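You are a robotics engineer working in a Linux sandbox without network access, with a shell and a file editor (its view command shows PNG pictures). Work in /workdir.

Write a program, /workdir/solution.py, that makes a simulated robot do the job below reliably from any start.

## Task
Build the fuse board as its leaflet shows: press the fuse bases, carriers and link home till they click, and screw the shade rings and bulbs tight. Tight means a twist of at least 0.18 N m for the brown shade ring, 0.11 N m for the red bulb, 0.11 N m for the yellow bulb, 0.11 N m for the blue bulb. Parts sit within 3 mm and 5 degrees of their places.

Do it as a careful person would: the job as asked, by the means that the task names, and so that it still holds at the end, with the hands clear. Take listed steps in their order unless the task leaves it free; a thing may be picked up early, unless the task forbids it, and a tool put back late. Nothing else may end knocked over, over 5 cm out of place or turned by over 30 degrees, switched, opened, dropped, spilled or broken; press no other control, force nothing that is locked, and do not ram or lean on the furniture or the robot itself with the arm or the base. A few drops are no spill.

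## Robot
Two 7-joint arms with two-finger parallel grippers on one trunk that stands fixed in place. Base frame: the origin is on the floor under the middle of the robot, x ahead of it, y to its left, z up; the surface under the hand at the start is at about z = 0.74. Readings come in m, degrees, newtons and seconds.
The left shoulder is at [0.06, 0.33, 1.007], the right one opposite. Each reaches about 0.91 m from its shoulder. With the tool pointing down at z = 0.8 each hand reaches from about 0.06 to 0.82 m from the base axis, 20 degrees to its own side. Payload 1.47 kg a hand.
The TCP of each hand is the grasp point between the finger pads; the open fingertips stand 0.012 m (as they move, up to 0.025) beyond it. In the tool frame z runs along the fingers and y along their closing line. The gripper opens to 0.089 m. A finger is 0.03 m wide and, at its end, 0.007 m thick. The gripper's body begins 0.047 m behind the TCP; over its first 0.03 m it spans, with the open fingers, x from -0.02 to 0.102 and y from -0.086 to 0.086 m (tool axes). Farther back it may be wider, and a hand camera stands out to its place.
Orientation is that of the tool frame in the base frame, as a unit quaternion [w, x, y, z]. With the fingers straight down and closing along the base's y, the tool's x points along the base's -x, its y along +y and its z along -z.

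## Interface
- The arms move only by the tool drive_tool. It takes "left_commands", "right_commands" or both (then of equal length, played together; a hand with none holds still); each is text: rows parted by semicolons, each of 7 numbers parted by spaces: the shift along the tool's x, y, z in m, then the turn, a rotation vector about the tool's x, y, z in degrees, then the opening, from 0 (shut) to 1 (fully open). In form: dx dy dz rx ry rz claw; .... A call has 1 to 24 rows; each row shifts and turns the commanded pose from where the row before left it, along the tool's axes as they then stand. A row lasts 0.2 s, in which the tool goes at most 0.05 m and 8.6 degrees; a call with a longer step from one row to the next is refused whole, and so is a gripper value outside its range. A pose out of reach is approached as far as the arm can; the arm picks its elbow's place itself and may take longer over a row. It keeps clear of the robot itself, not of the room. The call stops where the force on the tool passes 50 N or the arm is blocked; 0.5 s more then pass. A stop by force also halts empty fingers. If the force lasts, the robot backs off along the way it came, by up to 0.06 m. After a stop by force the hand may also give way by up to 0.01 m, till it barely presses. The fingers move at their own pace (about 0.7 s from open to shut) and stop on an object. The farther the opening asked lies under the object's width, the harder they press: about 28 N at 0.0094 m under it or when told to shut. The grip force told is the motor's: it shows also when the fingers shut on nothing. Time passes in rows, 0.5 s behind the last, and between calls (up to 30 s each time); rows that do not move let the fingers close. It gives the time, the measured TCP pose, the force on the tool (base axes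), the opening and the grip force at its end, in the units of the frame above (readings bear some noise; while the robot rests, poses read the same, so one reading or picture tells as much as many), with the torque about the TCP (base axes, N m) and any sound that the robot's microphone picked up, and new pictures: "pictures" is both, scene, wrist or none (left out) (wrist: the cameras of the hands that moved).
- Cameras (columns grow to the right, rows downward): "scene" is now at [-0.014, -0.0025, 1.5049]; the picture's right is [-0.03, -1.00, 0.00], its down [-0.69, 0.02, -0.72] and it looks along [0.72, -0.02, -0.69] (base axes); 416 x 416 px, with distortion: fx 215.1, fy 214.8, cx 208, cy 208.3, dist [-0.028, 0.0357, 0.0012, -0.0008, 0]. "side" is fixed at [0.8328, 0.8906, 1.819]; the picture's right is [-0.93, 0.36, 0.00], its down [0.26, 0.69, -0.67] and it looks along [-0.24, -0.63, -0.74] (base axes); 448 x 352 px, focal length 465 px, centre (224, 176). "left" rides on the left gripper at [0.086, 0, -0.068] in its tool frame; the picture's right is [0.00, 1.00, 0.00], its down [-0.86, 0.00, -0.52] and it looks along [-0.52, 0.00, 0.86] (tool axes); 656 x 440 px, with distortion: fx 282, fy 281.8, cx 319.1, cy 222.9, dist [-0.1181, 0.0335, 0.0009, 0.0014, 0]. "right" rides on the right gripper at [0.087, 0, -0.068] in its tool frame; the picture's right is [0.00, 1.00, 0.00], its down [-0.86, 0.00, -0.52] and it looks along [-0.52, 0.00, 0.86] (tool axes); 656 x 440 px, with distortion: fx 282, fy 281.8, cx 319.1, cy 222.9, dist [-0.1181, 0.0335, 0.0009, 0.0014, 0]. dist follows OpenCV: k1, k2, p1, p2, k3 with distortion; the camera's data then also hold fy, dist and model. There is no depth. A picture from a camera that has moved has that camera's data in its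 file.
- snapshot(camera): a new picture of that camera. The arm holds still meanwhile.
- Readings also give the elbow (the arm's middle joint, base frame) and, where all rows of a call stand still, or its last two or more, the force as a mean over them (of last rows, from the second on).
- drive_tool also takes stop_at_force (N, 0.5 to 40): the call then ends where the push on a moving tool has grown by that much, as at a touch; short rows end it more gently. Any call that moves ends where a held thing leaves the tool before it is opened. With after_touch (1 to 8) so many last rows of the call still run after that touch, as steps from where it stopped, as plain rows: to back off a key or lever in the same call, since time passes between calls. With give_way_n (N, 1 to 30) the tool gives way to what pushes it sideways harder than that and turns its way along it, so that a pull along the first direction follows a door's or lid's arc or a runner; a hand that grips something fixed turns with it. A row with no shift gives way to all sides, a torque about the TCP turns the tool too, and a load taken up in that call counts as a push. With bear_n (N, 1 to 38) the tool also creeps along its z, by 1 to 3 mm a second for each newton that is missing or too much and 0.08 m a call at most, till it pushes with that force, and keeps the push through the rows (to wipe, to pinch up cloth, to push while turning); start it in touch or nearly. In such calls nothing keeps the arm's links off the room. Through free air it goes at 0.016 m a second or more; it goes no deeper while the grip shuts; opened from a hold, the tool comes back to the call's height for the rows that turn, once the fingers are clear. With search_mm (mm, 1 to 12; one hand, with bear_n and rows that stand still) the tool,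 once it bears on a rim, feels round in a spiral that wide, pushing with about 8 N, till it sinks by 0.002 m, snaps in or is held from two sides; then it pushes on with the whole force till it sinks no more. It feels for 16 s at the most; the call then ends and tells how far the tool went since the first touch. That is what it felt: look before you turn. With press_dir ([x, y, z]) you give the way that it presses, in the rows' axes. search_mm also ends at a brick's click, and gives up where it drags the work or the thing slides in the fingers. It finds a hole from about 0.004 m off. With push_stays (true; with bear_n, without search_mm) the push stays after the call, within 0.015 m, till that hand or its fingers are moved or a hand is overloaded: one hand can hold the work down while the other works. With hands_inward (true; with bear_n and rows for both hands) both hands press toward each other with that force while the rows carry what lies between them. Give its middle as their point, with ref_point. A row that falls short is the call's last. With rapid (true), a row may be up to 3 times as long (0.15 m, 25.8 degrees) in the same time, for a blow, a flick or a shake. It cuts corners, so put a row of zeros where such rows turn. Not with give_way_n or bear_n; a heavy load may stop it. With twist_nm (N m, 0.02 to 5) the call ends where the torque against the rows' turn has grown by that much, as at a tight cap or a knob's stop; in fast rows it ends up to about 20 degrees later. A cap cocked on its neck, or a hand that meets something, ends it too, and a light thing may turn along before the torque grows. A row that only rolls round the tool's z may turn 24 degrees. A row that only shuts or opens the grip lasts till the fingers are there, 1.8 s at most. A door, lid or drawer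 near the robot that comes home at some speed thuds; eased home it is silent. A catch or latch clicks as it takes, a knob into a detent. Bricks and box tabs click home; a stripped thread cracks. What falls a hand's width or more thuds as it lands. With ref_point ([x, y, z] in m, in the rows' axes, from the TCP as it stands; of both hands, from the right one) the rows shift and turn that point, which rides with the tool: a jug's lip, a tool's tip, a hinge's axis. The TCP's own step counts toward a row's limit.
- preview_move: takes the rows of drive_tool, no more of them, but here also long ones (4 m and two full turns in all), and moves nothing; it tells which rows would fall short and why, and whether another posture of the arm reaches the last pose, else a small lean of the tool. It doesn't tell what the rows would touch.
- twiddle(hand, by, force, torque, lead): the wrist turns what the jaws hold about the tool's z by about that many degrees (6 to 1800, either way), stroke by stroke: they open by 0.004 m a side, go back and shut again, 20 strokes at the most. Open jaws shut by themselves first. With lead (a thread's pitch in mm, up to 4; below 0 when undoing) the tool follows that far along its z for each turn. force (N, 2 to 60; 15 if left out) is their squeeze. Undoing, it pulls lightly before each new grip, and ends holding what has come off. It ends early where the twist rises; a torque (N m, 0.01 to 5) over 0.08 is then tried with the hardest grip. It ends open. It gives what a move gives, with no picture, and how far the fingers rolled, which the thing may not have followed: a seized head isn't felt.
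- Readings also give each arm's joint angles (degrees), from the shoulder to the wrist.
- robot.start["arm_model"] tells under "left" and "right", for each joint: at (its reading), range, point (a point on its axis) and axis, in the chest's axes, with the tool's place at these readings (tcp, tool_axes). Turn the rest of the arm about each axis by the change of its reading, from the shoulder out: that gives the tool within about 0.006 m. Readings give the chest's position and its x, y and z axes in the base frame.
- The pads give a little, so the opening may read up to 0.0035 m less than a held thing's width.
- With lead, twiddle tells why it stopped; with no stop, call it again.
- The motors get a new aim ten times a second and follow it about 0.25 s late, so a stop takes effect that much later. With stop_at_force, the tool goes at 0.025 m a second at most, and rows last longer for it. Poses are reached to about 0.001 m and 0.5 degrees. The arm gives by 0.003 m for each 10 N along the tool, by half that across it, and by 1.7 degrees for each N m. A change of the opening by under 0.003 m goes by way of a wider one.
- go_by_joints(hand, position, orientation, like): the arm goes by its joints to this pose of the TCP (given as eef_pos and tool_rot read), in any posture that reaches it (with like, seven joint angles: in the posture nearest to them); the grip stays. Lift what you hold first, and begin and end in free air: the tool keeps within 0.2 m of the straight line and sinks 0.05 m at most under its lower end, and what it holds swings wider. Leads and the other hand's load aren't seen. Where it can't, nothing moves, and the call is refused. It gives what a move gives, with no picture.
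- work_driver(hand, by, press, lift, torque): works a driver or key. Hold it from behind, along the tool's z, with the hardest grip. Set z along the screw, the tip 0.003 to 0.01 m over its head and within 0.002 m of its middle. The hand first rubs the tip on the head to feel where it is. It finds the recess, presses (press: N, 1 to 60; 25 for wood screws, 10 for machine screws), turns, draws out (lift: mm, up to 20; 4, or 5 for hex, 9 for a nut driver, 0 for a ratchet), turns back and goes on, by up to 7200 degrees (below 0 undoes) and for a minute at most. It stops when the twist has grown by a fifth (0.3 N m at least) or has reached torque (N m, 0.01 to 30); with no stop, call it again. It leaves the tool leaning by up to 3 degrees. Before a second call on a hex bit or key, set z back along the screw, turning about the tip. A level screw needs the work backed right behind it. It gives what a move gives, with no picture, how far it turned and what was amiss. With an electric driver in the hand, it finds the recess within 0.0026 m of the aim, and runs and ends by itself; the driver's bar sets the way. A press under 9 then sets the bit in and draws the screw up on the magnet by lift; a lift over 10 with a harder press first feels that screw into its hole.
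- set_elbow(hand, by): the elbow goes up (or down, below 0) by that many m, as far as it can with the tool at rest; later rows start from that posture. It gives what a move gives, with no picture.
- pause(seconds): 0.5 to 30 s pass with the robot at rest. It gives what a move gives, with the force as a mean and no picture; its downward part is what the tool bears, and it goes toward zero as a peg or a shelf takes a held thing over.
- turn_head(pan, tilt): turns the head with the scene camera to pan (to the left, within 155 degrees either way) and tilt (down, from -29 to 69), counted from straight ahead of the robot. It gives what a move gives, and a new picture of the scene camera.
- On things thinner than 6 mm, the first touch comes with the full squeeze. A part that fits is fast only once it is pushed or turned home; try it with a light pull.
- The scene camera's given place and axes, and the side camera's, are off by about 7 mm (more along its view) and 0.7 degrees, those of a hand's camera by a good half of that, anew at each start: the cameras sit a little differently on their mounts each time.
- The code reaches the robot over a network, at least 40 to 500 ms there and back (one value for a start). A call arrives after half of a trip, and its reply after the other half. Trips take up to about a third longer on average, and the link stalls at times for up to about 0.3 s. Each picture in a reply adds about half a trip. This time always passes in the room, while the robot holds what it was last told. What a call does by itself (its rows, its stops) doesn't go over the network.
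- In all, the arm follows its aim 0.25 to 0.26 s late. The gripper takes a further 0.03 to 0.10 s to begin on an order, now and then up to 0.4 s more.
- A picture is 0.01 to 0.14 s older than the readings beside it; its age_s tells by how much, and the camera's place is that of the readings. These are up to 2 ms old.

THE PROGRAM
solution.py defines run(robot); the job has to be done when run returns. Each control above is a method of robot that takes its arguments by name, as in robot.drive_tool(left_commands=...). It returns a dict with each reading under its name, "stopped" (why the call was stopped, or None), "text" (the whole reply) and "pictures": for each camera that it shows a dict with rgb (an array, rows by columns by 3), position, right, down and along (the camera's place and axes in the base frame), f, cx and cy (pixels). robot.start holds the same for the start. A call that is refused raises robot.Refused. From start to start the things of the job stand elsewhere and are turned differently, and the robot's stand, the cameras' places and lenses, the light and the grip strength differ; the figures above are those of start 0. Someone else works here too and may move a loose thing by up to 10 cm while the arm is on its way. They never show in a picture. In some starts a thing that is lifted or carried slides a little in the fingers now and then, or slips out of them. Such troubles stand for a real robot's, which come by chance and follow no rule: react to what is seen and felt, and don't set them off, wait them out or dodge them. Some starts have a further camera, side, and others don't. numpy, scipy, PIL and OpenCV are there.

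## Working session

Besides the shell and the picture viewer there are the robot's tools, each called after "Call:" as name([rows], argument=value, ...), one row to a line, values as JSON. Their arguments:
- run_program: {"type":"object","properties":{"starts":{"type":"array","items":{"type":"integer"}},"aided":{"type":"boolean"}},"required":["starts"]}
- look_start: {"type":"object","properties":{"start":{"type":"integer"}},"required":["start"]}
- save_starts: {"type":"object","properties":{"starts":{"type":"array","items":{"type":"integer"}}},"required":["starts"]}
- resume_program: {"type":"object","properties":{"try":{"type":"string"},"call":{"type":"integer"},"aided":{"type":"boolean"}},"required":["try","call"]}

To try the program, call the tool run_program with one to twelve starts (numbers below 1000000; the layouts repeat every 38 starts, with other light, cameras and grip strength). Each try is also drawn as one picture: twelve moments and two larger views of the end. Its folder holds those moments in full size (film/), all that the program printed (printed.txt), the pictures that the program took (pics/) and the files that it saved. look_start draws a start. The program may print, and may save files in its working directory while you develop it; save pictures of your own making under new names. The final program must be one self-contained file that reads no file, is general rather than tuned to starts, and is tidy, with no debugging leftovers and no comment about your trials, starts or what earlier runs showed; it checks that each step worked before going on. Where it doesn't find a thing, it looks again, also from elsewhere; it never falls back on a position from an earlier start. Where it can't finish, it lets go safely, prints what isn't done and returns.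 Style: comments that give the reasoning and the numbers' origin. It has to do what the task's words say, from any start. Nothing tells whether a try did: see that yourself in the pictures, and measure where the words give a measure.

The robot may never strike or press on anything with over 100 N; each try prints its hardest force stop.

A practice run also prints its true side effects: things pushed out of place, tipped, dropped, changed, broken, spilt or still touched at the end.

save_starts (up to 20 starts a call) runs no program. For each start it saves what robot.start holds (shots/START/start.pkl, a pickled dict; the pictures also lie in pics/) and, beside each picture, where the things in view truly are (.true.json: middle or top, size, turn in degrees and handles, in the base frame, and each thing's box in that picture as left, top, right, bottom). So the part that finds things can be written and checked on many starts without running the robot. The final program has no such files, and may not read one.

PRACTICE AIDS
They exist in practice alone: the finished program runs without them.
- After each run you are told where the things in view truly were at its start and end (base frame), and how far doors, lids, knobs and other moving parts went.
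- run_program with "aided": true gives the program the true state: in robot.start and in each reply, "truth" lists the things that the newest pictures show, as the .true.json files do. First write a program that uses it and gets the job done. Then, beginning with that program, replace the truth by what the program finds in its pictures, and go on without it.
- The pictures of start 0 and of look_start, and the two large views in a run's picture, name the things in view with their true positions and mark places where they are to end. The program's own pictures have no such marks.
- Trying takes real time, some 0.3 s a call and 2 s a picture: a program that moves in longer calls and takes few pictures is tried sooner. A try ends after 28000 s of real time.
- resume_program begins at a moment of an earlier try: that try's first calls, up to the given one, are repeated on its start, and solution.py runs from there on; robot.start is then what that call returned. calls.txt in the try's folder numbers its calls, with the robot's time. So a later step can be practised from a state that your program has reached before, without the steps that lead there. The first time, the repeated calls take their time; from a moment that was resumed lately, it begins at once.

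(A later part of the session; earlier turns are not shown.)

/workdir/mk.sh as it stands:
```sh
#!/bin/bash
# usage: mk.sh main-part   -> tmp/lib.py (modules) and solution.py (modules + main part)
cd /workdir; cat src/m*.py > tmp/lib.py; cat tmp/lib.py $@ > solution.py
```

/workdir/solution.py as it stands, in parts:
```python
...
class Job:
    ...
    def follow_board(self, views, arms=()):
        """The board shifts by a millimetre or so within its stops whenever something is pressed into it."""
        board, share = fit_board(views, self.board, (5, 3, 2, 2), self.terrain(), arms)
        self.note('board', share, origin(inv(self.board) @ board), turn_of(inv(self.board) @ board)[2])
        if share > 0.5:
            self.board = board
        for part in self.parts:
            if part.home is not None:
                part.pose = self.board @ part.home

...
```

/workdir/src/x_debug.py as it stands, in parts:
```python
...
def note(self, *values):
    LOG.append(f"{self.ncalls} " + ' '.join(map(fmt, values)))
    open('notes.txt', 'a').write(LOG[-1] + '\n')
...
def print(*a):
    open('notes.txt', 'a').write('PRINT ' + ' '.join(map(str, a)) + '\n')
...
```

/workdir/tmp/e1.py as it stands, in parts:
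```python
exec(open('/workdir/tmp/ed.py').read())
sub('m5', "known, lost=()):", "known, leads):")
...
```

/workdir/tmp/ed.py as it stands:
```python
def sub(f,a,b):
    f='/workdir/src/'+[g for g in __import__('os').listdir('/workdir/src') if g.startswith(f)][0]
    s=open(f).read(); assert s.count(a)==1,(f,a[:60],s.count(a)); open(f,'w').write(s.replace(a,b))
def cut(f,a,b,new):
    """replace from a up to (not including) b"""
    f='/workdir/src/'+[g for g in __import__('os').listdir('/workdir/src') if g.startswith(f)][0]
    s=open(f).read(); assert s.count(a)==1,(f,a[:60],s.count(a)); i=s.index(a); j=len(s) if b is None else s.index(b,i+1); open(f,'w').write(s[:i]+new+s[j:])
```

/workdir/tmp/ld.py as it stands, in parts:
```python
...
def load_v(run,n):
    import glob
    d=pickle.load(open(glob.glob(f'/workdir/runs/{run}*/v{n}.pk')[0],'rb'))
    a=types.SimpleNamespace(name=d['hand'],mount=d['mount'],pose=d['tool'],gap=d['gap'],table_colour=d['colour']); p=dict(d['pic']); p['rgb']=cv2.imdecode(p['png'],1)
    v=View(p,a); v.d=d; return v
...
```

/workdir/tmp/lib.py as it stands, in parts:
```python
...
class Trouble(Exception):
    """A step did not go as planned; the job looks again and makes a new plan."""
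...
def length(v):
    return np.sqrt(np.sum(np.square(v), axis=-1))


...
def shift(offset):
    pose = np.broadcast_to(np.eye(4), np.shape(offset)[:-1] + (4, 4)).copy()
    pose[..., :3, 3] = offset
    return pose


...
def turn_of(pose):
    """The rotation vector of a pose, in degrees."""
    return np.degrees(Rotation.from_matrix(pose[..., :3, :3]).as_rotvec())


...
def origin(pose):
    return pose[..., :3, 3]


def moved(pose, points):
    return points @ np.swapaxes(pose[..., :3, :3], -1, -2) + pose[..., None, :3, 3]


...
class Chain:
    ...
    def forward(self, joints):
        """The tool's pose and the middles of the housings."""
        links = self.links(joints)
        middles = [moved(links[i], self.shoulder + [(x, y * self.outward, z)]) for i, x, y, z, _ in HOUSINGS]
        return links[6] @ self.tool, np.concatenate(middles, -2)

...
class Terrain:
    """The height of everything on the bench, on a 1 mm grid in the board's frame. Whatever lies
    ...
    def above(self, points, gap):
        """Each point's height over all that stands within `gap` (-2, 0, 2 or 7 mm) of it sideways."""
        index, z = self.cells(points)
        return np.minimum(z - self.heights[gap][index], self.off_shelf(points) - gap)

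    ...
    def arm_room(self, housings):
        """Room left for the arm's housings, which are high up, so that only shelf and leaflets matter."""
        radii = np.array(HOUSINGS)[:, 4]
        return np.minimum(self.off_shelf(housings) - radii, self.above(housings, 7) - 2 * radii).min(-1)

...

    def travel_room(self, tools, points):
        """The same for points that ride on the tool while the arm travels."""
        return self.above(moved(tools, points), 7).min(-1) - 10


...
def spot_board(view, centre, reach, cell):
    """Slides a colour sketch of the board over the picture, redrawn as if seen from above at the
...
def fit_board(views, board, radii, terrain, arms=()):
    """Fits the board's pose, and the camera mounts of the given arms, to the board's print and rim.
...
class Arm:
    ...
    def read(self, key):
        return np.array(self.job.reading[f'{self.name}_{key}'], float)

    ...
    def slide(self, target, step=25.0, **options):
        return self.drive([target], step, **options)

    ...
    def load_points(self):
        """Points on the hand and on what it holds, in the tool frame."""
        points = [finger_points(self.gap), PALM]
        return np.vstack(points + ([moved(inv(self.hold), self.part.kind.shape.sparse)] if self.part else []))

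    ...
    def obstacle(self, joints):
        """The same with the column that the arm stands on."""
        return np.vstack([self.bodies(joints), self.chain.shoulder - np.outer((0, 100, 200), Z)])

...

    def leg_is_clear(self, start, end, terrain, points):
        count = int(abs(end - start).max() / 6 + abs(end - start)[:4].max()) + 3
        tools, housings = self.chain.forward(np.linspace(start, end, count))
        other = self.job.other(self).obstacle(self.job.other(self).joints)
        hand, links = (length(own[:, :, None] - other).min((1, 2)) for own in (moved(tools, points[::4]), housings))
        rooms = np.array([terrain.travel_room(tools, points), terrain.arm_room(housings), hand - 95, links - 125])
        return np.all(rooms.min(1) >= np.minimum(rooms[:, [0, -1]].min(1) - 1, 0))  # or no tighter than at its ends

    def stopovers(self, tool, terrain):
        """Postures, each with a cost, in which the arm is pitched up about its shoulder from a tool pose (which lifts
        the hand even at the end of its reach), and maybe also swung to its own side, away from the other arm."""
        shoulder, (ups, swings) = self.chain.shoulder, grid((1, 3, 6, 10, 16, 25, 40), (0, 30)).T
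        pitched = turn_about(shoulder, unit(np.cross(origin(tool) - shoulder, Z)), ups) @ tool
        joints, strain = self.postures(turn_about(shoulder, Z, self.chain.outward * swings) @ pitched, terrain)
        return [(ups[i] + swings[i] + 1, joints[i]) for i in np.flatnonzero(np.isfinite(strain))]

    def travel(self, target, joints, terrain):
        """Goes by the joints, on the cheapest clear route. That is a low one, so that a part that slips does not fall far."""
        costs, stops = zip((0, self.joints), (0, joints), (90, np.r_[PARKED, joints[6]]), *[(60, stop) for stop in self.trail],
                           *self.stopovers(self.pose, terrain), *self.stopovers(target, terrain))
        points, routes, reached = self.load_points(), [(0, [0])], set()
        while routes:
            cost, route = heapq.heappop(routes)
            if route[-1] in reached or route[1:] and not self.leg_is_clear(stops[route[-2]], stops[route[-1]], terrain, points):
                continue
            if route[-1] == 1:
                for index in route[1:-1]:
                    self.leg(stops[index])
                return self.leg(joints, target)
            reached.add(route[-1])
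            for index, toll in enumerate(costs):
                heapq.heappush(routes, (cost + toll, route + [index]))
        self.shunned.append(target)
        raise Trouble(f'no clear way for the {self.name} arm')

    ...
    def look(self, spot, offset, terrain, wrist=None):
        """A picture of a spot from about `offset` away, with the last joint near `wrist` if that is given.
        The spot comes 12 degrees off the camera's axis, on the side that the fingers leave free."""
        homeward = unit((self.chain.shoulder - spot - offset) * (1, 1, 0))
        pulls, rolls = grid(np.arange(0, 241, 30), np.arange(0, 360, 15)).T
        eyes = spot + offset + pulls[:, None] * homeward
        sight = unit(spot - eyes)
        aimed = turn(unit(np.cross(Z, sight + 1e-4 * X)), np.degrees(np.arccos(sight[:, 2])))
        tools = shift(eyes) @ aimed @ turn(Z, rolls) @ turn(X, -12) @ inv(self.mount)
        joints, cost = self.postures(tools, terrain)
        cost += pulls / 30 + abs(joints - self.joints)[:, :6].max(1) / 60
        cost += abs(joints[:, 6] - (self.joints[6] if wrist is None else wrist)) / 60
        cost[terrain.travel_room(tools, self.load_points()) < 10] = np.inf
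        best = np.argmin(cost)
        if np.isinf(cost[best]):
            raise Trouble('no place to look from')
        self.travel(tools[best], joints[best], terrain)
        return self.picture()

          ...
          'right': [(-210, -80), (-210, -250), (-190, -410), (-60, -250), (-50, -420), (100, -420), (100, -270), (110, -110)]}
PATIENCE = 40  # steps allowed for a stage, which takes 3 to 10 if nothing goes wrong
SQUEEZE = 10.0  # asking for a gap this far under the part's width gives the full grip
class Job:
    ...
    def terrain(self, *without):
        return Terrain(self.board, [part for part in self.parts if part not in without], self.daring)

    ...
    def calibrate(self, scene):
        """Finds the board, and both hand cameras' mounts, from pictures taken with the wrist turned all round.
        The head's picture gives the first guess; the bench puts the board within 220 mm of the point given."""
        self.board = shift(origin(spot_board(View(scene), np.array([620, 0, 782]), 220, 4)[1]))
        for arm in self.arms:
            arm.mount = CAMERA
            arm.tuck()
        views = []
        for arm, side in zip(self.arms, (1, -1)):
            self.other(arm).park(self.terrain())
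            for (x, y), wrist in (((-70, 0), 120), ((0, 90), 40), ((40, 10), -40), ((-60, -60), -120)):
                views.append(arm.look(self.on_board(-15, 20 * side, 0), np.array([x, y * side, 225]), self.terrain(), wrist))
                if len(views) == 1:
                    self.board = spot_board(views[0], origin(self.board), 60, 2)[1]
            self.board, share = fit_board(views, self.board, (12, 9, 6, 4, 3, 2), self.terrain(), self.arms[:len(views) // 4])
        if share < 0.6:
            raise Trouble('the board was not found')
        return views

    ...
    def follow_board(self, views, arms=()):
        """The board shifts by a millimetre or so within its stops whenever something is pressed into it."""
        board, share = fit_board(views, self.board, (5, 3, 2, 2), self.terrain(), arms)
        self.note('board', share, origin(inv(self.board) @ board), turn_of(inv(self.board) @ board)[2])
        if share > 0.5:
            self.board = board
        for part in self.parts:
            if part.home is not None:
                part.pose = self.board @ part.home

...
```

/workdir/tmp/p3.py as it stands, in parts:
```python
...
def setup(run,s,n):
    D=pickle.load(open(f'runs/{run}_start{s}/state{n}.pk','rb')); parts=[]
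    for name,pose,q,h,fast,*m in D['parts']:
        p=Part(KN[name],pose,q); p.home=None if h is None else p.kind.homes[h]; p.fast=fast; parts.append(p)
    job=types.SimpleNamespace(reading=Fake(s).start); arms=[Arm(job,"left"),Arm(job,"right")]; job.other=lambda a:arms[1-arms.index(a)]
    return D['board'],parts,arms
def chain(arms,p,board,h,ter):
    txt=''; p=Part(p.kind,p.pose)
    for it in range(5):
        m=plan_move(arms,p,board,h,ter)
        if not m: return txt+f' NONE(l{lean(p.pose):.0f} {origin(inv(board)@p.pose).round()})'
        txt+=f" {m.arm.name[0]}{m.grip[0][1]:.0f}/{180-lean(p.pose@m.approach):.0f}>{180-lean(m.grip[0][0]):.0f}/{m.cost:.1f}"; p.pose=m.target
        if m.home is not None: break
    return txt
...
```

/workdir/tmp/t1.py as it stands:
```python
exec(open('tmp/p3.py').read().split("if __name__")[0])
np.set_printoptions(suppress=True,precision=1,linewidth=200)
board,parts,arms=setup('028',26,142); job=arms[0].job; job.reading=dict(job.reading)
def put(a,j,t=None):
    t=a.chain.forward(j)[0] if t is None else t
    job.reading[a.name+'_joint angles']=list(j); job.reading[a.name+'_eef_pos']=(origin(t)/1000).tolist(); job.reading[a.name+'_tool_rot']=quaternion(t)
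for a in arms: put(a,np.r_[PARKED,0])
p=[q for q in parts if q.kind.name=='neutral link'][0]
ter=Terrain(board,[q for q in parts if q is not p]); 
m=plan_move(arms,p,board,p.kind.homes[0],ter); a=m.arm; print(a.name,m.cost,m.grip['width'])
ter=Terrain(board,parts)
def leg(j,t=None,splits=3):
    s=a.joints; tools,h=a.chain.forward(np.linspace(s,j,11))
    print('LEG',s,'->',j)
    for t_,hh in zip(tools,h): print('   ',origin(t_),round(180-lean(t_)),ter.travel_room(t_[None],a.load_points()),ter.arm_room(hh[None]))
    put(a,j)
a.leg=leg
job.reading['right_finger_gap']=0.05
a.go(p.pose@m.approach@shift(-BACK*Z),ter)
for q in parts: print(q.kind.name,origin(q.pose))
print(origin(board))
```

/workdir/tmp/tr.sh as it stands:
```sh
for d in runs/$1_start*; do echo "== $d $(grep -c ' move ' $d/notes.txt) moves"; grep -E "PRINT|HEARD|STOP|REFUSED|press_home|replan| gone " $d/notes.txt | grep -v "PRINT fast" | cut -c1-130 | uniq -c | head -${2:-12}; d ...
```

```bash
cd /workdir && python3 - <<'EOF'
exec(open('/workdir/tmp/ed.py').read())
cut('m6','    def leg_is_clear','    def stopovers','''    def leg_is_clear(self, start, end, terrain, points, termini):
        """`termini` tells for both of its ends whether the route begins or ends there. Those may be
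        tight spots, so within 80 mm of them it is enough that the room gets no less."""
        count = int(abs(end - start).max() / 6 + abs(end - start)[:4].max()) + 3
        tools, housings = self.chain.forward(np.linspace(start, end, count))
        points, other = moved(tools, points), self.job.other(self).obstacle(self.job.other(self).joints)
        hand, links = (length(own[:, :, None] - other).min((1, 2)) for own in (points[:, ::4], housings))
        rooms = np.array([terrain.travel_room(points), terrain.above(points, 2).min(1) - 3,
                          terrain.arm_room(housings), hand - 95, links - 125])
        least = np.zeros_like(rooms)
        for at in itertools.compress((0, -1), termini):
            least = np.minimum(least, (rooms[:, [at]] - 1) * (length(origin(tools - tools[at])) < 80))
        return np.all(rooms >= least)

''')
cut('m6','        while routes:','            if route[-1] == 1:','''        while routes:
            cost, route = heapq.heappop(routes)
            last = route[-2:]
            if route[-1] in reached:
                continue
            if len(last) == 2 and not self.leg_is_clear(stops[last[0]], stops[last[1]], terrain, points, np.equal(last, (0, 1))):
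                continue
''')
sub('m6','cost[terrain.travel_room(tools, self.load_points()) < 10] = np.inf','cost[terrain.travel_room(moved(tools, self.load_points())) < 10] = np.inf')
sub('m3','''    def travel_room(self, tools, points):
        """The same for points that ride on the tool while the arm travels."""
        return self.above(moved(tools, points), 7).min(-1) - 10''','''    def travel_room(self, points):
        """The same for points that ride on the tool while the arm travels."""
        return self.above(points, 7).min(-1) - 10''')
EOF
grep -n travel_room src/*.py; ./mk.sh src/x_debug.py; sed -i 's/ter.travel_room(t_\[None\],a.load_points())/ter.travel_room(moved(t_[None],a.load_points()))/' tmp/t1.py; python3 tmp/t1.py | grep -A11 LEG | head -50; time python3 tmp/r2.py
```

```text
src/m3_terrain.py:53:    def travel_room(self, points):
src/m6_motion.py:150:        rooms = np.array([terrain.travel_room(points), terrain.above(points, 2).min(1) - 3,
src/m6_motion.py:239:        cost[terrain.travel_room(moved(tools, self.load_points())) < 10] = np.inf
LEG [ 146.   33. -157.  100.   11.  112.    0.] -> [ 53.2  50.  -37.   66.6  30.7  61.5 -10.2]
    [ 332.3 -300.1 1220.4] 3 [145.6] [94.7]
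    [ 368.9 -261.9 1228.1] 9 [189.8] [116.4]
    [ 408.5 -220.3 1224.7] 15 [237.2] [130.3]
    [ 450.4 -178.  1208.4] 20 [283.8] [142.6]
    [ 493.  -137.2 1178.8] 23 [327.3] [152.9]
    [ 534.1  -99.7 1137.2] 25 [287.5] [160.6]
    [ 571.3  -66.5 1086.6] 24 [237.3] [165.3]
    [ 603.   -37.2 1031.4] 21 [185.] [167.]
    [628.6 -11.1 977.2] 16 [114.3] [165.4]
    [649.3  13.1 929.8] 12 [67.6] [160.8]
    [667.6  35.4 894.6] 11 [70.5] [153.4]
LEG [ 53.2  50.  -37.   66.6  30.7  61.5 -10.2] -> [ 81.7  55.6 -34.5  66.6  31.   61.6 -10.3]
    [667.6  35.4 894.6] 11 [70.5] [153.4]
    [646.6  66.1 887.2] 10 [29.1] [158.7]
    [624.   95.5 879.9] 10 [25.3] [163.9]
    [599.9 123.6 872.5] 9 [16.9] [168.8]
    [574.3 150.3 865.1] 8 [18.4] [173.5]
    [547.4 175.5 857.8] 8 [33.] [178.]
    [519.3 199.1 850.4] 7 [31.5] [182.2]
    [490.  221.  843.1] 7 [20.8] [186.1]
    [459.6 241.3 835.7] 6 [49.5] [189.7]
    [428.2 259.9 828.4] 5 [33.8] [193.1]
    [396.  276.6 821.1] 5 [27.7] [196.1]
left [ 501. -258.  886.] [ 77.  57. -34.  58.   4.  59. 130.] (array([ 288., -284.,  884.]), array([102.,  44., -42.,  82.,  23.,  58., -80.]))
right [ 514. -291.  831.] [ 81.  31. -66. 129.  -4.  43. -55.] park
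right [ 301. -166.  796.] [ 69.  48. -39. 105.  16. 104.  89.] park
right [ 613. -193.  853.] [  67.   35.  -55.  111.   22.   42. -124.] (array([427.,  22., 784.]), array([ 91.,  37., -51., 114.,  34.,  49.,  94.]))
right [275.  89. 855.] [ 123.   29.  -71.  121.   45.   62. -127.] (array([353., 165., 804.]), array([  61.,   57.,  -33.,  101.,  -74.,  -73., -131.]))
[((0, 'fail'), 2), ((0, 1), 826), ((0, 2), 65), ((0, 3), 7), ((1, 'fail'), 3), ((1, 1), 574), ((1, 2), 204), ((1, 3), 119)] 1.2850255966186523
real	1m0.037s
user	0m58.484s
sys	0m0.455s
```

```bash
cd /workdir && grep -h " board " runs/02[458]_start*/notes.txt | awk '{printf "%.1f\n",$3}' | sort | uniq -c; grep " board 0\.[0-4]" runs/02[458]_start*/notes.txt | head -20; bash tmp/tr.sh 028 14 | head -120
```

```text
     11 0.1
      1 0.6
     29 0.7
    187 0.8
    197 0.9
     38 1.0
runs/028_start26/notes.txt:221 board 0.09 [-0.98 -1.91  0.  ] -2.13
runs/028_start26/notes.txt:290 board 0.11 [0.9  1.92 0.  ] -0.33
runs/028_start26/notes.txt:412 board 0.09 [ 0.89 -1.7   0.  ] 0.11
runs/028_start26/notes.txt:527 board 0.12 [-0.97  1.98  0.  ] -0.15
runs/028_start26/notes.txt:637 board 0.11 [-0.82  1.67  0.  ] -0.72
runs/028_start26/notes.txt:739 board 0.10 [0.3  0.75 0.  ] -0.72
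runs/028_start26/notes.txt:840 board 0.10 [ 0.69 -1.22  0.  ] -0.24
runs/028_start26/notes.txt:941 board 0.12 [-1.32  1.29  0.  ] -0.32
runs/028_start26/notes.txt:1041 board 0.10 [-1.   1.2  0. ] -0.46
runs/028_start26/notes.txt:1143 board 0.11 [0.28 1.67 0.  ] -0.41
runs/028_start26/notes.txt:1244 board 0.10 [ 0.57 -1.75 -0.  ] -0.34
== runs/028_start17 18 moves
      2 179 REFUSED go_by_joints it found no way there; nothing moved
      2 635 REFUSED go_by_joints it found no way there; nothing moved
      1 637 REFUSED go_by_joints it found no way there; nothing moved
== runs/028_start22 18 moves
== runs/028_start23 20 moves
      1 264 HEARD heard: pop
      1 PRINT Trying again: the small fuse carrier has slid too far in the fingers
      1 267 replan True 14.10
      1 268 REFUSED go_by_joints it found no way there; nothing moved
      1 280 press_home large fuse carrier True [ 0.81  0.74 -7.59]
== runs/028_start24 17 moves
      1 195 press_home large fuse base False [ 1.03  0.78 -8.14]
      1 205 REFUSED go_by_joints it found no way there; nothing moved
      1 583 REFUSED go_by_joints it found no way there; nothing moved
== runs/028_start25 22 moves
      1 156 STOP go_by_joints stopped (right hand): the force on the tool passed its limit at 50 N (the readings are from after the stop);
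      1 PRINT Trying again: the right arm did not get through
      1 157 HEARD heard: pop
      1 180 press_home medium fuse base True [ 0.51 -0.17 -7.4 ]
      1 PRINT Trying again: the large fuse carrier slipped out of the fingers
      1 PRINT Trying again: the fingers did not get hold of the medium fuse carrier
      1 PRINT Trying again: the shade ring is not where it was
      1 514 gone yellow bulb
== runs/028_start26 8 moves
      1 146 STOP go_by_joints stopped (right hand): the force on the tool passed its limit at 52 N (the readings are from after the stop);
      1 PRINT Trying again: the right arm did not get through
      1 148 STOP go_by_joints stopped (right hand): the force on the tool passed its limit at 64 N (the readings are from after the stop);
      1 PRINT Trying again: the right arm did not get through
      1 PRINT Trying again: the neutral link is not where it was
      1 PRINT Trying again: the right arm did not get through
      1 156 STOP go_by_joints stopped (right hand): the held thing left the tool; the commanded pose is now the measured one
      1 PRINT Trying again: the right arm did not get through
      1 169 gone medium fuse carrier
      1 200 gone red bulb
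      1 200 gone yellow bulb
      1 200 gone lamp dome
      1 200 gone shade ring
      1 209 HEARD heard: pop
== runs/028_start27 17 moves
      1 239 REFUSED go_by_joints it found no way there; nothing moved
      1 263 press_home small fuse base False [ 0.69 -0.03 -7.68]
== runs/028_start28 19 moves
      1 PRINT Trying again: the shade ring is not where it was
== runs/028_start29 19 moves
      1 PRINT Trying again: the medium fuse carrier slipped out of the fingers
      1 722 REFUSED go_by_joints it found no way there; nothing moved
```

```bash
cd /workdir && python3 - <<'EOF'
exec(open('/workdir/tmp/ed.py').read())
sub('m8','''        self.note('board', share''','''        if views and share < 0.5:  # it has been pushed farther; a good fit scores 0.7 and more, a false one 0.1
            nearest = min(views, key=lambda view: length(origin(view.camera - self.board)))
            board, share = fit_board(views, spot_board(nearest, origin(self.board), 80, 2)[1], WIDE_FIT, self.terrain())
        self.note('board', share''')
sub('m8','self.board, (12, 9, 6, 4, 3, 2), self.terrain(), self.arms','self.board, WIDE_FIT, self.terrain(), self.arms')
sub('m8','PATIENCE = 40','WIDE_FIT = 12, 9, 6, 4, 3, 2  # pixels, narrowing from what a rough guess of the board is off\nPATIENCE = 40')
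sub('m6','def travel(self, target, joints, terrain):','def travel(self, target, joints, terrain, lifts=2):')
sub('m6','''        self.shunned.append(target)
        raise Trouble(f'no clear way''','''        hemmed_in = terrain.travel_room(moved(self.pose, points)) < 0
        if lifts and hemmed_in and not self.slide(shift(25 * Z) @ self.commanded, 5, stop_at_force=8):
            return self.travel(target, joints, terrain, lifts - 1)
        self.shunned.append(target)
        raise Trouble(f'no clear way''')
EOF
./mk.sh src/x_debug.py; cat > tmp/t2.py <<'EOF'
exec(open('tmp/p3.py').read().split("if __name__")[0])
import glob
ns=sorted(int(f.split('/v')[-1][:-3]) for f in glob.glob('runs/028_start26/v*.pk'))
for lo,hi in ((205,221),(228,290),(330,412)):
    V=[load_v('028_start26',n) for n in ns if lo<n<=hi]
    board,parts,arms=setup('028',26,200); ter=Terrain(board,parts)
    nearest = min(V, key=lambda view: length(origin(view.camera - board)))
    sc,b=spot_board(nearest, origin(board), 80, 2)
    b2,share=fit_board(V,b,(12,9,6,4,3,2),ter); print(len(V),sc,origin(b),share,origin(b2),turn_of(b2))
    print([ (t['name'],t['centre'],t.get('yaw')) for t in V[-1].d['truth'] if 'board' in t['name']])
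EOF
python3 tmp/t2.py
```

```text
3 0.18541892 [578.77 -54.55 782.41] 0.4774774774774775 [579.22 -53.69 782.41] [ 0.    0.   -6.33]
[]
20 0.4434197 [580.77 -52.55 782.41] 0.560879368658399 [579.57 -53.68 782.41] [ 0.    0.   -6.44]
[]
26 0.49681023 [580.77 -54.55 782.41] 0.590027700831025 [579.49 -53.35 782.41] [ 0.    0.   -6.41]
[]
```

```bash
cd /workdir && python3 - <<'EOF'
exec(open('/workdir/tmp/ed.py').read())
sub('m8','if views and share < 0.5:  # it has been pushed farther; a good fit scores 0.7 and more, a false one 0.1','if views and share < 0.4:  # it has been pushed farther; a true fit scores 0.5 and more, a false one 0.1')
sub('m8','        if share > 0.5:\n            self.board = board','        if share >= 0.4:\n            self.board = board')
EOF
./mk.sh src/x_debug.py; python3 -c "import ast;ast.parse(open('solution.py').read())"; df -h /workdir | tail -1
```

```text
/dev/vda        252G  6.0G   76G   8% /
```

Call:
run_program(starts=[26,25,30,31,32,33,34,35,36], aided=true)

```text
start 26: the program ran to its end; ended at 1424 s after 737 calls; force stops 0; side effects: none; picture: runs/029_start26/film.png
truly, at the start (base frame, m): cream lamp dome middle [0.399, 0.076, 0.752], turned -101.0 degrees; cream lamp dome middle [0.407, -0.167, 0.752], turned 103.0 degrees; cream lamp dome middle [0.45, -0.415, 0.758], turned 133.0 degrees; large fuse base middle [0.513, 0.287, 0.767], turned -90.0 degrees; large fuse carrier middle [0.635, 0.303, 0.773], turned -138.0 degrees; brown shade ring middle [0.597, -0.455, 0.746], turned -83.0 degrees; red bulb middle [0.571, -0.21, 0.789], turned -58.0 degrees; medium fuse base middle [0.436, 0.16, 0.763], turned 20.0 degrees; medium fuse carrier middle [0.528, 0.209, 0.771], turned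 1.0 degrees; brown shade ring middle [0.447, -0.256, 0.758], turned -176.0 degrees; yellow bulb middle [0.643, -0.2, 0.789], turned 13.0 degrees; small fuse base middle [0.499, 0.348, 0.763], turned 118.0 degrees; small fuse carrier middle [0.742, 0.271, 0.768], turned 163.0 degrees; brown shade ring middle [0.545, -0.333, 0.758], turned -79.0 degrees; blue bulb middle [0.732, -0.058, 0.789], turned 47.0 degrees; black neutral link middle [0.41, 0.297, 0.751], turned -122.0 degrees
truly, at the end (base frame, m): cream lamp dome middle [0.637, 0.11, 0.794], turned -124.0 degrees; cream lamp dome middle [0.636, 0.024, 0.794], turned -98.0 degrees; cream lamp dome middle [0.636, -0.063, 0.794], turned -124.0 degrees; large fuse base middle [0.537, 0.111, 0.797], turned -90.0 degrees; large fuse carrier middle [0.537, 0.111, 0.819], turned 90.0 degrees; brown shade ring middle [0.637, -0.063, 0.812], turned -96.0 degrees; red bulb middle [0.637, 0.111, 0.839], turned -81.0 degrees; medium fuse base middle [0.537, 0.024, 0.795], turned -90.0 degrees; medium fuse carrier middle [0.538, 0.024, 0.815], turned 90.0 degrees; brown shade ring middle [0.637, 0.111, 0.812], turned 123.0 degrees; yellow bulb middle [0.637, 0.024, 0.839], turned -97.0 degrees; small fuse base middle [0.537, -0.063, 0.793], turned -90.0 degrees; small fuse carrier middle [0.538, -0.063, 0.812], turned 90.0 degrees; brown shade ring middle [0.637, 0.024, 0.812], turned -70.0 degrees; blue bulb middle [0.637, -0.063, 0.839], turned -90.0 degrees; black neutral link middle [0.537, -0.122, 0.806], turned -90.0 degrees
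fast 16 calls 736 cpu 63 MB 326 troubles 0

start 25: the program ran to its end; ended at 1518 s after 735 calls; force stops 0; side effects: none; picture: runs/029_start25/film.png
truly, at the start (base frame, m): cream lamp dome middle [0.43, -0.11, 0.76], turned -20.0 degrees; cream lamp dome middle [0.543, -0.229, 0.764], turned 15.0 degrees; cream lamp dome middle [0.401, -0.2, 0.752], turned -42.0 degrees; large fuse base middle [0.515, 0.218, 0.767], turned -64.0 degrees; large fuse carrier middle [0.638, 0.22, 0.773], turned -90.0 degrees; brown shade ring middle [0.508, -0.398, 0.758], turned -98.0 degrees; red bulb middle [0.747, -0.385, 0.789], turned -1.0 degrees; medium fuse base middle [0.421, 0.013, 0.76], turned -141.0 degrees; medium fuse carrier middle [0.405, 0.149, 0.759], turned 80.0 degrees; brown shade ring middle [0.605, -0.314, 0.758], turned -74.0 degrees; yellow bulb middle [0.398, -0.32, 0.777], turned 15.0 degrees; small fuse base middle [0.418, 0.294, 0.753], turned -77.0 degrees; small fuse carrier middle [0.579, 0.337, 0.764], turned -169.0 degrees; brown shade ring middle [0.586, -0.413, 0.753], turned 11.0 degrees; blue bulb middle [0.746, -0.151, 0.789], turned -43.0 degrees; black neutral link middle [0.752, 0.266, 0.769], turned -180.0 degrees
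truly, at the end (base frame, m): cream lamp dome middle [0.638, 0.109, 0.794], turned -9.0 degrees; cream lamp dome middle [0.638, 0.022, 0.794], turned -14.0 degrees; cream lamp dome middle [0.636, -0.066, 0.794], turned -64.0 degrees; large fuse base middle [0.537, 0.109, 0.797], turned -90.0 degrees; large fuse carrier middle [0.538, 0.109, 0.819], turned -90.0 degrees; brown shade ring middle [0.637, 0.022, 0.812], turned 97.0 degrees; red bulb middle [0.637, 0.109, 0.839], turned -104.0 degrees; medium fuse base middle [0.537, 0.022, 0.795], turned 90.0 degrees; medium fuse carrier middle [0.538, 0.022, 0.815], turned 90.0 degrees; brown shade ring middle [0.637, 0.109, 0.812], turned -125.0 degrees; yellow bulb middle [0.637, 0.022, 0.839], turned 50.0 degrees; small fuse base middle [0.537, -0.065, 0.793], turned -90.0 degrees; small fuse carrier middle [0.538, -0.065, 0.811], turned -90.0 degrees; brown shade ring middle [0.637, -0.065, 0.812], turned 172.0 degrees; blue bulb middle [0.637, -0.065, 0.839], turned 167.0 degrees; black neutral link middle [0.537, -0.124, 0.806], turned 89.0 degrees
fast 16 calls 734 cpu 84 MB 322 troubles 0

start 30: the program ran to its end; ended at 1517 s after 806 calls; force stops 0; side effects: none; picture: runs/029_start30/film.png
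truly, at the start (base frame, m): cream lamp dome middle [0.522, 0.008, 0.759], turned -38.0 degrees; cream lamp dome middle [0.756, -0.379, 0.752], turned 171.0 degrees; cream lamp dome middle [0.61, -0.406, 0.752], turned 145.0 degrees; large fuse base middle [0.62, 0.301, 0.767], turned 70.0 degrees; large fuse carrier middle [0.738, 0.27, 0.773], turned -90.0 degrees; brown shade ring middle [0.453, -0.119, 0.746], turned 63.0 degrees; red bulb middle [0.587, -0.226, 0.789], turned 172.0 degrees; medium fuse base middle [0.843, 0.266, 0.765], turned 176.0 degrees; medium fuse carrier middle [0.63, 0.4, 0.771], turned 118.0 degrees; brown shade ring middle [0.732, -0.273, 0.758], turned -25.0 degrees; yellow bulb middle [0.835, -0.36, 0.777], turned -105.0 degrees; small fuse base middle [0.509, 0.354, 0.751], turned -43.0 degrees; small fuse carrier middle [0.785, 0.351, 0.764], turned -10.0 degrees; brown shade ring middle [0.734, -0.155, 0.758], turned 136.0 degrees; blue bulb middle [0.651, -0.2, 0.789], turned 103.0 degrees; black neutral link middle [0.776, 0.403, 0.763], turned 63.0 degrees
truly, at the end (base frame, m): cream lamp dome middle [0.739, 0.159, 0.794], turned 5.0 degrees; cream lamp dome middle [0.739, 0.072, 0.794], turned -30.0 degrees; cream lamp dome middle [0.739, -0.015, 0.794], turned -90.0 degrees; large fuse base middle [0.64, 0.16, 0.797], turned -90.0 degrees; large fuse carrier middle [0.64, 0.16, 0.819], turned -90.0 degrees; brown shade ring middle [0.74, 0.159, 0.812], turned 37.0 degrees; red bulb middle [0.74, 0.159, 0.839], turned 19.0 degrees; medium fuse base middle [0.64, 0.073, 0.795], turned 90.0 degrees; medium fuse carrier middle [0.64, 0.073, 0.815], turned 90.0 degrees; brown shade ring middle [0.739, -0.015, 0.812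], turned -46.0 degrees; yellow bulb middle [0.74, 0.072, 0.839], turned -4.0 degrees; small fuse base middle [0.639, -0.014, 0.793], turned -90.0 degrees; small fuse carrier middle [0.64, -0.014, 0.811], turned 90.0 degrees; brown shade ring middle [0.74, 0.072, 0.812], turned -130.0 degrees; blue bulb middle [0.739, -0.015, 0.839], turned -122.0 degrees; black neutral link middle [0.639, -0.073, 0.806], turned 89.0 degrees
fast 16 calls 804 cpu 81 MB 331 troubles 1

start 31: the program ran to its end; ended at 1412 s after 754 calls; force stops 0; side effects: none; picture: runs/029_start31/film.png
truly, at the start (base frame, m): cream lamp dome middle [0.453, -0.285, 0.764], turned -44.0 degrees; cream lamp dome middle [0.628, -0.304, 0.764], turned 58.0 degrees; cream lamp dome middle [0.414, -0.187, 0.752], turned -149.0 degrees; large fuse base middle [0.481, 0.235, 0.767], turned -78.0 degrees; large fuse carrier middle [0.424, 0.05, 0.766], turned -103.0 degrees; brown shade ring middle [0.636, -0.384, 0.758], turned -87.0 degrees; red bulb middle [0.713, -0.33, 0.792], turned 90.0 degrees; medium fuse base middle [0.413, -0.056, 0.76], turned 87.0 degrees; medium fuse carrier middle [0.544, 0.166, 0.771], turned 96.0 degrees; brown shade ring middle [0.62, -0.492, 0.746], turned 93.0 degrees; yellow bulb middle [0.692, -0.463, 0.777], turned 3.0 degrees; small fuse base middle [0.52, 0.334, 0.763], turned 102.0 degrees; small fuse carrier middle [0.575, 0.299, 0.764], turned -28.0 degrees; brown shade ring middle [0.487, -0.443, 0.758], turned 142.0 degrees; blue bulb middle [0.713, -0.254, 0.792], turned 90.0 degrees; black neutral link middle [0.725, 0.206, 0.764], turned -89.0 degrees
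truly, at the end (base frame, m): cream lamp dome middle [0.638, -0.114, 0.794], turned -92.0 degrees; cream lamp dome middle [0.639, -0.027, 0.794], turned -88.0 degrees; cream lamp dome middle [0.639, 0.06, 0.794], turned -40.0 degrees; large fuse base middle [0.538, 0.061, 0.797], turned -90.0 degrees; large fuse carrier middle [0.539, 0.061, 0.819], turned 90.0 degrees; brown shade ring middle [0.638, 0.061, 0.812], turned 95.0 degrees; red bulb middle [0.638, 0.061, 0.839], turned -26.0 degrees; medium fuse base middle [0.538, -0.026, 0.795], turned 90.0 degrees; medium fuse carrier middle [0.539, -0.026, 0.815], turned 90.0 degrees; brown shade ring middle [0.638, -0.113, 0.812], turned -59.0 degrees; yellow bulb middle [0.638, -0.026, 0.839], turned 80.0 degrees; small fuse base middle [0.538, -0.113, 0.793], turned 90.0 degrees; small fuse carrier middle [0.539, -0.113, 0.811], turned -90.0 degrees; brown shade ring middle [0.638, -0.026, 0.812], turned 24.0 degrees; blue bulb middle [0.638, -0.113, 0.839], turned 164.0 degrees; black neutral link middle [0.538, -0.172, 0.806], turned 90.0 degrees
fast 16 calls 753 cpu 60 MB 320 troubles 0

start 32: the program ran to its end; ended at 1478 s after 790 calls; force stops 0; side effects: none; picture: runs/029_start32/film.png
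truly, at the start (base frame, m): cream lamp dome middle [0.6, -0.156, 0.764], turned -163.0 degrees; cream lamp dome middle [0.449, -0.061, 0.752], turned 48.0 degrees; cream lamp dome middle [0.457, -0.265, 0.752], turned -17.0 degrees; large fuse base middle [0.479, 0.341, 0.764], turned -161.0 degrees; large fuse carrier middle [0.485, 0.232, 0.759], turned -3.0 degrees; brown shade ring middle [0.688, -0.145, 0.758], turned 23.0 degrees; red bulb middle [0.703, -0.304, 0.789], turned -143.0 degrees; medium fuse base middle [0.564, 0.329, 0.765], turned -24.0 degrees; medium fuse carrier middle [0.784, 0.322, 0.773], turned 171.0 degrees; brown shade ring middle [0.626, -0.281, 0.758], turned 160.0 degrees; yellow bulb middle [0.714, -0.382, 0.777], turned -108.0 degrees; small fuse base middle [0.779, 0.22, 0.763], turned -80.0 degrees; small fuse carrier middle [0.657, 0.342, 0.766], turned -164.0 degrees; brown shade ring middle [0.436, -0.366, 0.746], turned 114.0 degrees; blue bulb middle [0.793, -0.069, 0.789], turned -80.0 degrees; black neutral link middle [0.727, 0.251, 0.763], turned -1.0 degrees
truly, at the end (base frame, m): cream lamp dome middle [0.688, 0.161, 0.794], turned -114.0 degrees; cream lamp dome middle [0.688, 0.074, 0.794], turned 18.0 degrees; cream lamp dome middle [0.688, -0.014, 0.794], turned 115.0 degrees; large fuse base middle [0.587, 0.16, 0.797], turned -90.0 degrees; large fuse carrier middle [0.588, 0.16, 0.819], turned -90.0 degrees; brown shade ring middle [0.687, 0.161, 0.812], turned 7.0 degrees; red bulb middle [0.687, 0.161, 0.839], turned -174.0 degrees; medium fuse base middle [0.587, 0.073, 0.795], turned 90.0 degrees; medium fuse carrier middle [0.587, 0.073, 0.816], turned 90.0 degrees; brown shade ring middle [0.687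, 0.074, 0.812], turned 146.0 degrees; yellow bulb middle [0.687, 0.074, 0.839], turned -115.0 degrees; small fuse base middle [0.588, -0.014, 0.793], turned -90.0 degrees; small fuse carrier middle [0.588, -0.014, 0.811], turned 90.0 degrees; brown shade ring middle [0.688, -0.013, 0.812], turned -53.0 degrees; blue bulb middle [0.688, -0.013, 0.839], turned 160.0 degrees; black neutral link middle [0.588, -0.073, 0.806], turned -90.0 degrees
fast 16 calls 786 cpu 66 MB 322 troubles 1

start 33: the program ran to its end; ended at 1558 s after 816 calls; force stops 0; side effects: none; picture: runs/029_start33/film.png
truly, at the start (base frame, m): cream lamp dome middle [0.576, -0.119, 0.764], turned 150.0 degrees; cream lamp dome middle [0.61, -0.265, 0.764], turned -33.0 degrees; cream lamp dome middle [0.504, -0.244, 0.764], turned 36.0 degrees; large fuse base middle [0.762, 0.303, 0.767], turned -82.0 degrees; large fuse carrier middle [0.454, 0.214, 0.759], turned -82.0 degrees; brown shade ring middle [0.703, -0.357, 0.746], turned 2.0 degrees; red bulb middle [0.695, -0.254, 0.789], turned -35.0 degrees; medium fuse base middle [0.461, 0.29, 0.759], turned -51.0 degrees; medium fuse carrier middle [0.553, 0.353, 0.771], turned -130.0 degrees; brown shade ring middle [0.688, -0.183, 0.758], turned 90.0 degrees; yellow bulb middle [0.665, -0.107, 0.789], turned -135.0 degrees; small fuse base middle [0.563, 0.455, 0.763], turned -90.0 degrees; small fuse carrier middle [0.478, 0.472, 0.759], turned -172.0 degrees; brown shade ring middle [0.45, -0.077, 0.746], turned 81.0 degrees; blue bulb middle [0.455, 0.015, 0.759], turned 83.0 degrees; black neutral link middle [0.788, 0.217, 0.763], turned -125.0 degrees
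truly, at the end (base frame, m): cream lamp dome middle [0.688, 0.209, 0.794], turned 86.0 degrees; cream lamp dome middle [0.688, 0.121, 0.794], turned -12.0 degrees; cream lamp dome middle [0.686, 0.036, 0.794], turned 79.0 degrees; large fuse base middle [0.588, 0.21, 0.797], turned -90.0 degrees; large fuse carrier middle [0.589, 0.21, 0.819], turned -90.0 degrees; brown shade ring middle [0.687, 0.035, 0.812], turned 107.0 degrees; red bulb middle [0.688, 0.209, 0.839], turned 58.0 degrees; medium fuse base middle [0.588, 0.123, 0.795], turned -90.0 degrees; medium fuse carrier middle [0.588, 0.123, 0.816], turned -90.0 degrees; brown shade ring middle [0.688, 0.122, 0.812], turned 26.0 degrees; yellow bulb middle [0.688, 0.122, 0.839], turned 55.0 degrees; small fuse base middle [0.587, 0.036, 0.793], turned -90.0 degrees; small fuse carrier middle [0.588, 0.036, 0.811], turned -90.0 degrees; brown shade ring middle [0.688, 0.209, 0.812], turned -46.0 degrees; blue bulb middle [0.687, 0.035, 0.839], turned 135.0 degrees; black neutral link middle [0.587, -0.023, 0.806], turned -90.0 degrees
fast 16 calls 812 cpu 70 MB 324 troubles 1

start 34: the program ran to its end; ended at 1601 s after 825 calls; force stops 0; side effects: none; picture: runs/029_start34/film.png
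truly, at the start (base frame, m): cream lamp dome middle [0.448, -0.204, 0.764], turned 65.0 degrees; cream lamp dome middle [0.731, -0.445, 0.752], turned 114.0 degrees; cream lamp dome middle [0.414, -0.385, 0.758], turned -107.0 degrees; large fuse base middle [0.4, 0.175, 0.755], turned 160.0 degrees; large fuse carrier middle [0.638, 0.22, 0.773], turned -90.0 degrees; brown shade ring middle [0.439, -0.078, 0.757], turned -176.0 degrees; red bulb middle [0.53, -0.257, 0.789], turned 119.0 degrees; medium fuse base middle [0.473, 0.22, 0.765], turned 4.0 degrees; medium fuse carrier middle [0.581, 0.332, 0.766], turned -138.0 degrees; brown shade ring middle [0.602, -0.279, 0.758], turned -88.0 degrees; yellow bulb middle [0.604, -0.199, 0.789], turned 166.0 degrees; small fuse base middle [0.4, 0.292, 0.751], turned 175.0 degrees; small fuse carrier middle [0.474, 0.319, 0.764], turned -171.0 degrees; brown shade ring middle [0.581, -0.409, 0.754], turned 82.0 degrees; blue bulb middle [0.739, -0.117, 0.789], turned -11.0 degrees; black neutral link middle [0.743, 0.326, 0.764], turned 4.0 degrees
truly, at the end (base frame, m): cream lamp dome middle [0.638, 0.11, 0.794], turned 25.0 degrees; cream lamp dome middle [0.637, -0.063, 0.794], turned 119.0 degrees; cream lamp dome middle [0.636, 0.023, 0.794], turned 60.0 degrees; large fuse base middle [0.537, 0.11, 0.797], turned -90.0 degrees; large fuse carrier middle [0.537, 0.11, 0.819], turned -90.0 degrees; brown shade ring middle [0.637, 0.11, 0.812], turned 15.0 degrees; red bulb middle [0.637, 0.11, 0.839], turned 98.0 degrees; medium fuse base middle [0.537, 0.023, 0.795], turned -90.0 degrees; medium fuse carrier middle [0.538, 0.023, 0.815], turned 90.0 degrees; brown shade ring middle [0.637, 0.023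, 0.812], turned -99.0 degrees; yellow bulb middle [0.637, 0.023, 0.839], turned -156.0 degrees; small fuse base middle [0.537, -0.064, 0.793], turned -90.0 degrees; small fuse carrier middle [0.537, -0.064, 0.811], turned 90.0 degrees; brown shade ring middle [0.637, -0.064, 0.812], turned -175.0 degrees; blue bulb middle [0.637, -0.064, 0.839], turned -155.0 degrees; black neutral link middle [0.537, -0.123, 0.806], turned -90.0 degrees
fast 16 calls 823 cpu 86 MB 322 troubles 2

start 35: the program ran to its end; ended at 1636 s after 790 calls; force stops 0; side effects: none; picture: runs/029_start35/film.png
truly, at the start (base frame, m): cream lamp dome middle [0.608, -0.551, 0.752], turned 57.0 degrees; cream lamp dome middle [0.514, -0.448, 0.758], turned -101.0 degrees; cream lamp dome middle [0.607, -0.42, 0.764], turned -169.0 degrees; large fuse base middle [0.61, 0.237, 0.767], turned 147.0 degrees; large fuse carrier middle [0.506, 0.028, 0.759], turned 113.0 degrees; brown shade ring middle [0.692, -0.299, 0.758], turned -79.0 degrees; red bulb middle [0.571, -0.307, 0.789], turned -66.0 degrees; medium fuse base middle [0.613, 0.12, 0.765], turned -90.0 degrees; medium fuse carrier middle [0.699, 0.264, 0.771], turned -168.0 degrees; brown shade ring middle [0.738, -0.383, 0.758], turned 90.0 degrees; yellow bulb middle [0.741, -0.549, 0.777], turned 160.0 degrees; small fuse base middle [0.509, 0.109, 0.751], turned 16.0 degrees; small fuse carrier middle [0.719, 0.183, 0.766], turned -179.0 degrees; brown shade ring middle [0.72, -0.457, 0.758], turned 90.0 degrees; blue bulb middle [0.501, -0.378, 0.777], turned 91.0 degrees; black neutral link middle [0.784, 0.218, 0.763], turned -157.0 degrees
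truly, at the end (base frame, m): cream lamp dome middle [0.737, -0.164, 0.794], turned 157.0 degrees; cream lamp dome middle [0.737, -0.077, 0.794], turned 169.0 degrees; cream lamp dome middle [0.738, 0.01, 0.794], turned 177.0 degrees; large fuse base middle [0.637, 0.01, 0.797], turned 90.0 degrees; large fuse carrier middle [0.638, 0.01, 0.819], turned 90.0 degrees; brown shade ring middle [0.737, 0.01, 0.812], turned -136.0 degrees; red bulb middle [0.737, 0.01, 0.839], turned 145.0 degrees; medium fuse base middle [0.637, -0.077, 0.795], turned 90.0 degrees; medium fuse carrier middle [0.638, -0.077, 0.815], turned -90.0 degrees; brown shade ring middle [0.737, -0.077, 0.812], turned 165.0 degrees; yellow bulb middle [0.737, -0.077, 0.839], turned 140.0 degrees; small fuse base middle [0.637, -0.164, 0.793], turned -90.0 degrees; small fuse carrier middle [0.638, -0.164, 0.811], turned 90.0 degrees; brown shade ring middle [0.737, -0.164, 0.812], turned 130.0 degrees; blue bulb middle [0.737, -0.164, 0.839], turned -38.0 degrees; black neutral link middle [0.638, -0.223, 0.806], turned -90.0 degrees
fast 16 calls 786 cpu 67 MB 326 troubles 0

start 36: the program ran to its end; ended at 1516 s after 772 calls; force stops 0; side effects: none; picture: runs/029_start36/film.png
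truly, at the start (base frame, m): cream lamp dome middle [0.504, -0.425, 0.752], turned -97.0 degrees; cream lamp dome middle [0.406, -0.024, 0.752], turned -75.0 degrees; cream lamp dome middle [0.416, -0.13, 0.758], turned -149.0 degrees; large fuse base middle [0.513, 0.287, 0.767], turned -90.0 degrees; large fuse carrier middle [0.637, 0.22, 0.773], turned -89.0 degrees; brown shade ring middle [0.603, -0.447, 0.746], turned -1.0 degrees; red bulb middle [0.406, -0.227, 0.777], turned 99.0 degrees; medium fuse base middle [0.422, 0.098, 0.761], turned -84.0 degrees; medium fuse carrier middle [0.701, 0.236, 0.766], turned -167.0 degrees; brown shade ring middle [0.602, -0.269, 0.758], turned 56.0 degrees; yellow bulb middle [0.747, -0.11, 0.789], turned 21.0 degrees; small fuse base middle [0.416, 0.343, 0.757], turned 52.0 degrees; small fuse carrier middle [0.435, 0.182, 0.759], turned 172.0 degrees; brown shade ring middle [0.71, -0.451, 0.746], turned -53.0 degrees; blue bulb middle [0.447, -0.345, 0.789], turned -169.0 degrees; black neutral link middle [0.729, 0.335, 0.763], turned 141.0 degrees
truly, at the end (base frame, m): cream lamp dome middle [0.638, -0.064, 0.794], turned -141.0 degrees; cream lamp dome middle [0.637, 0.11, 0.794], turned 172.0 degrees; cream lamp dome middle [0.637, 0.023, 0.794], turned -47.0 degrees; large fuse base middle [0.538, 0.11, 0.797], turned -90.0 degrees; large fuse carrier middle [0.539, 0.11, 0.819], turned -90.0 degrees; brown shade ring middle [0.638, 0.023, 0.812], turned 43.0 degrees; red bulb middle [0.638, 0.11, 0.839], turned 150.0 degrees; medium fuse base middle [0.538, 0.023, 0.795], turned -90.0 degrees; medium fuse carrier middle [0.538, 0.023, 0.815], turned 90.0 degrees; brown shade ring middle [0.638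, 0.11, 0.812], turned 82.0 degrees; yellow bulb middle [0.638, 0.023, 0.839], turned -100.0 degrees; small fuse base middle [0.537, -0.064, 0.793], turned -90.0 degrees; small fuse carrier middle [0.538, -0.064, 0.811], turned 90.0 degrees; brown shade ring middle [0.637, -0.064, 0.812], turned -28.0 degrees; blue bulb middle [0.637, -0.064, 0.839], turned -90.0 degrees; black neutral link middle [0.537, -0.123, 0.806], turned 89.0 degrees
fast 16 calls 772 cpu 70 MB 322 troubles 0
```

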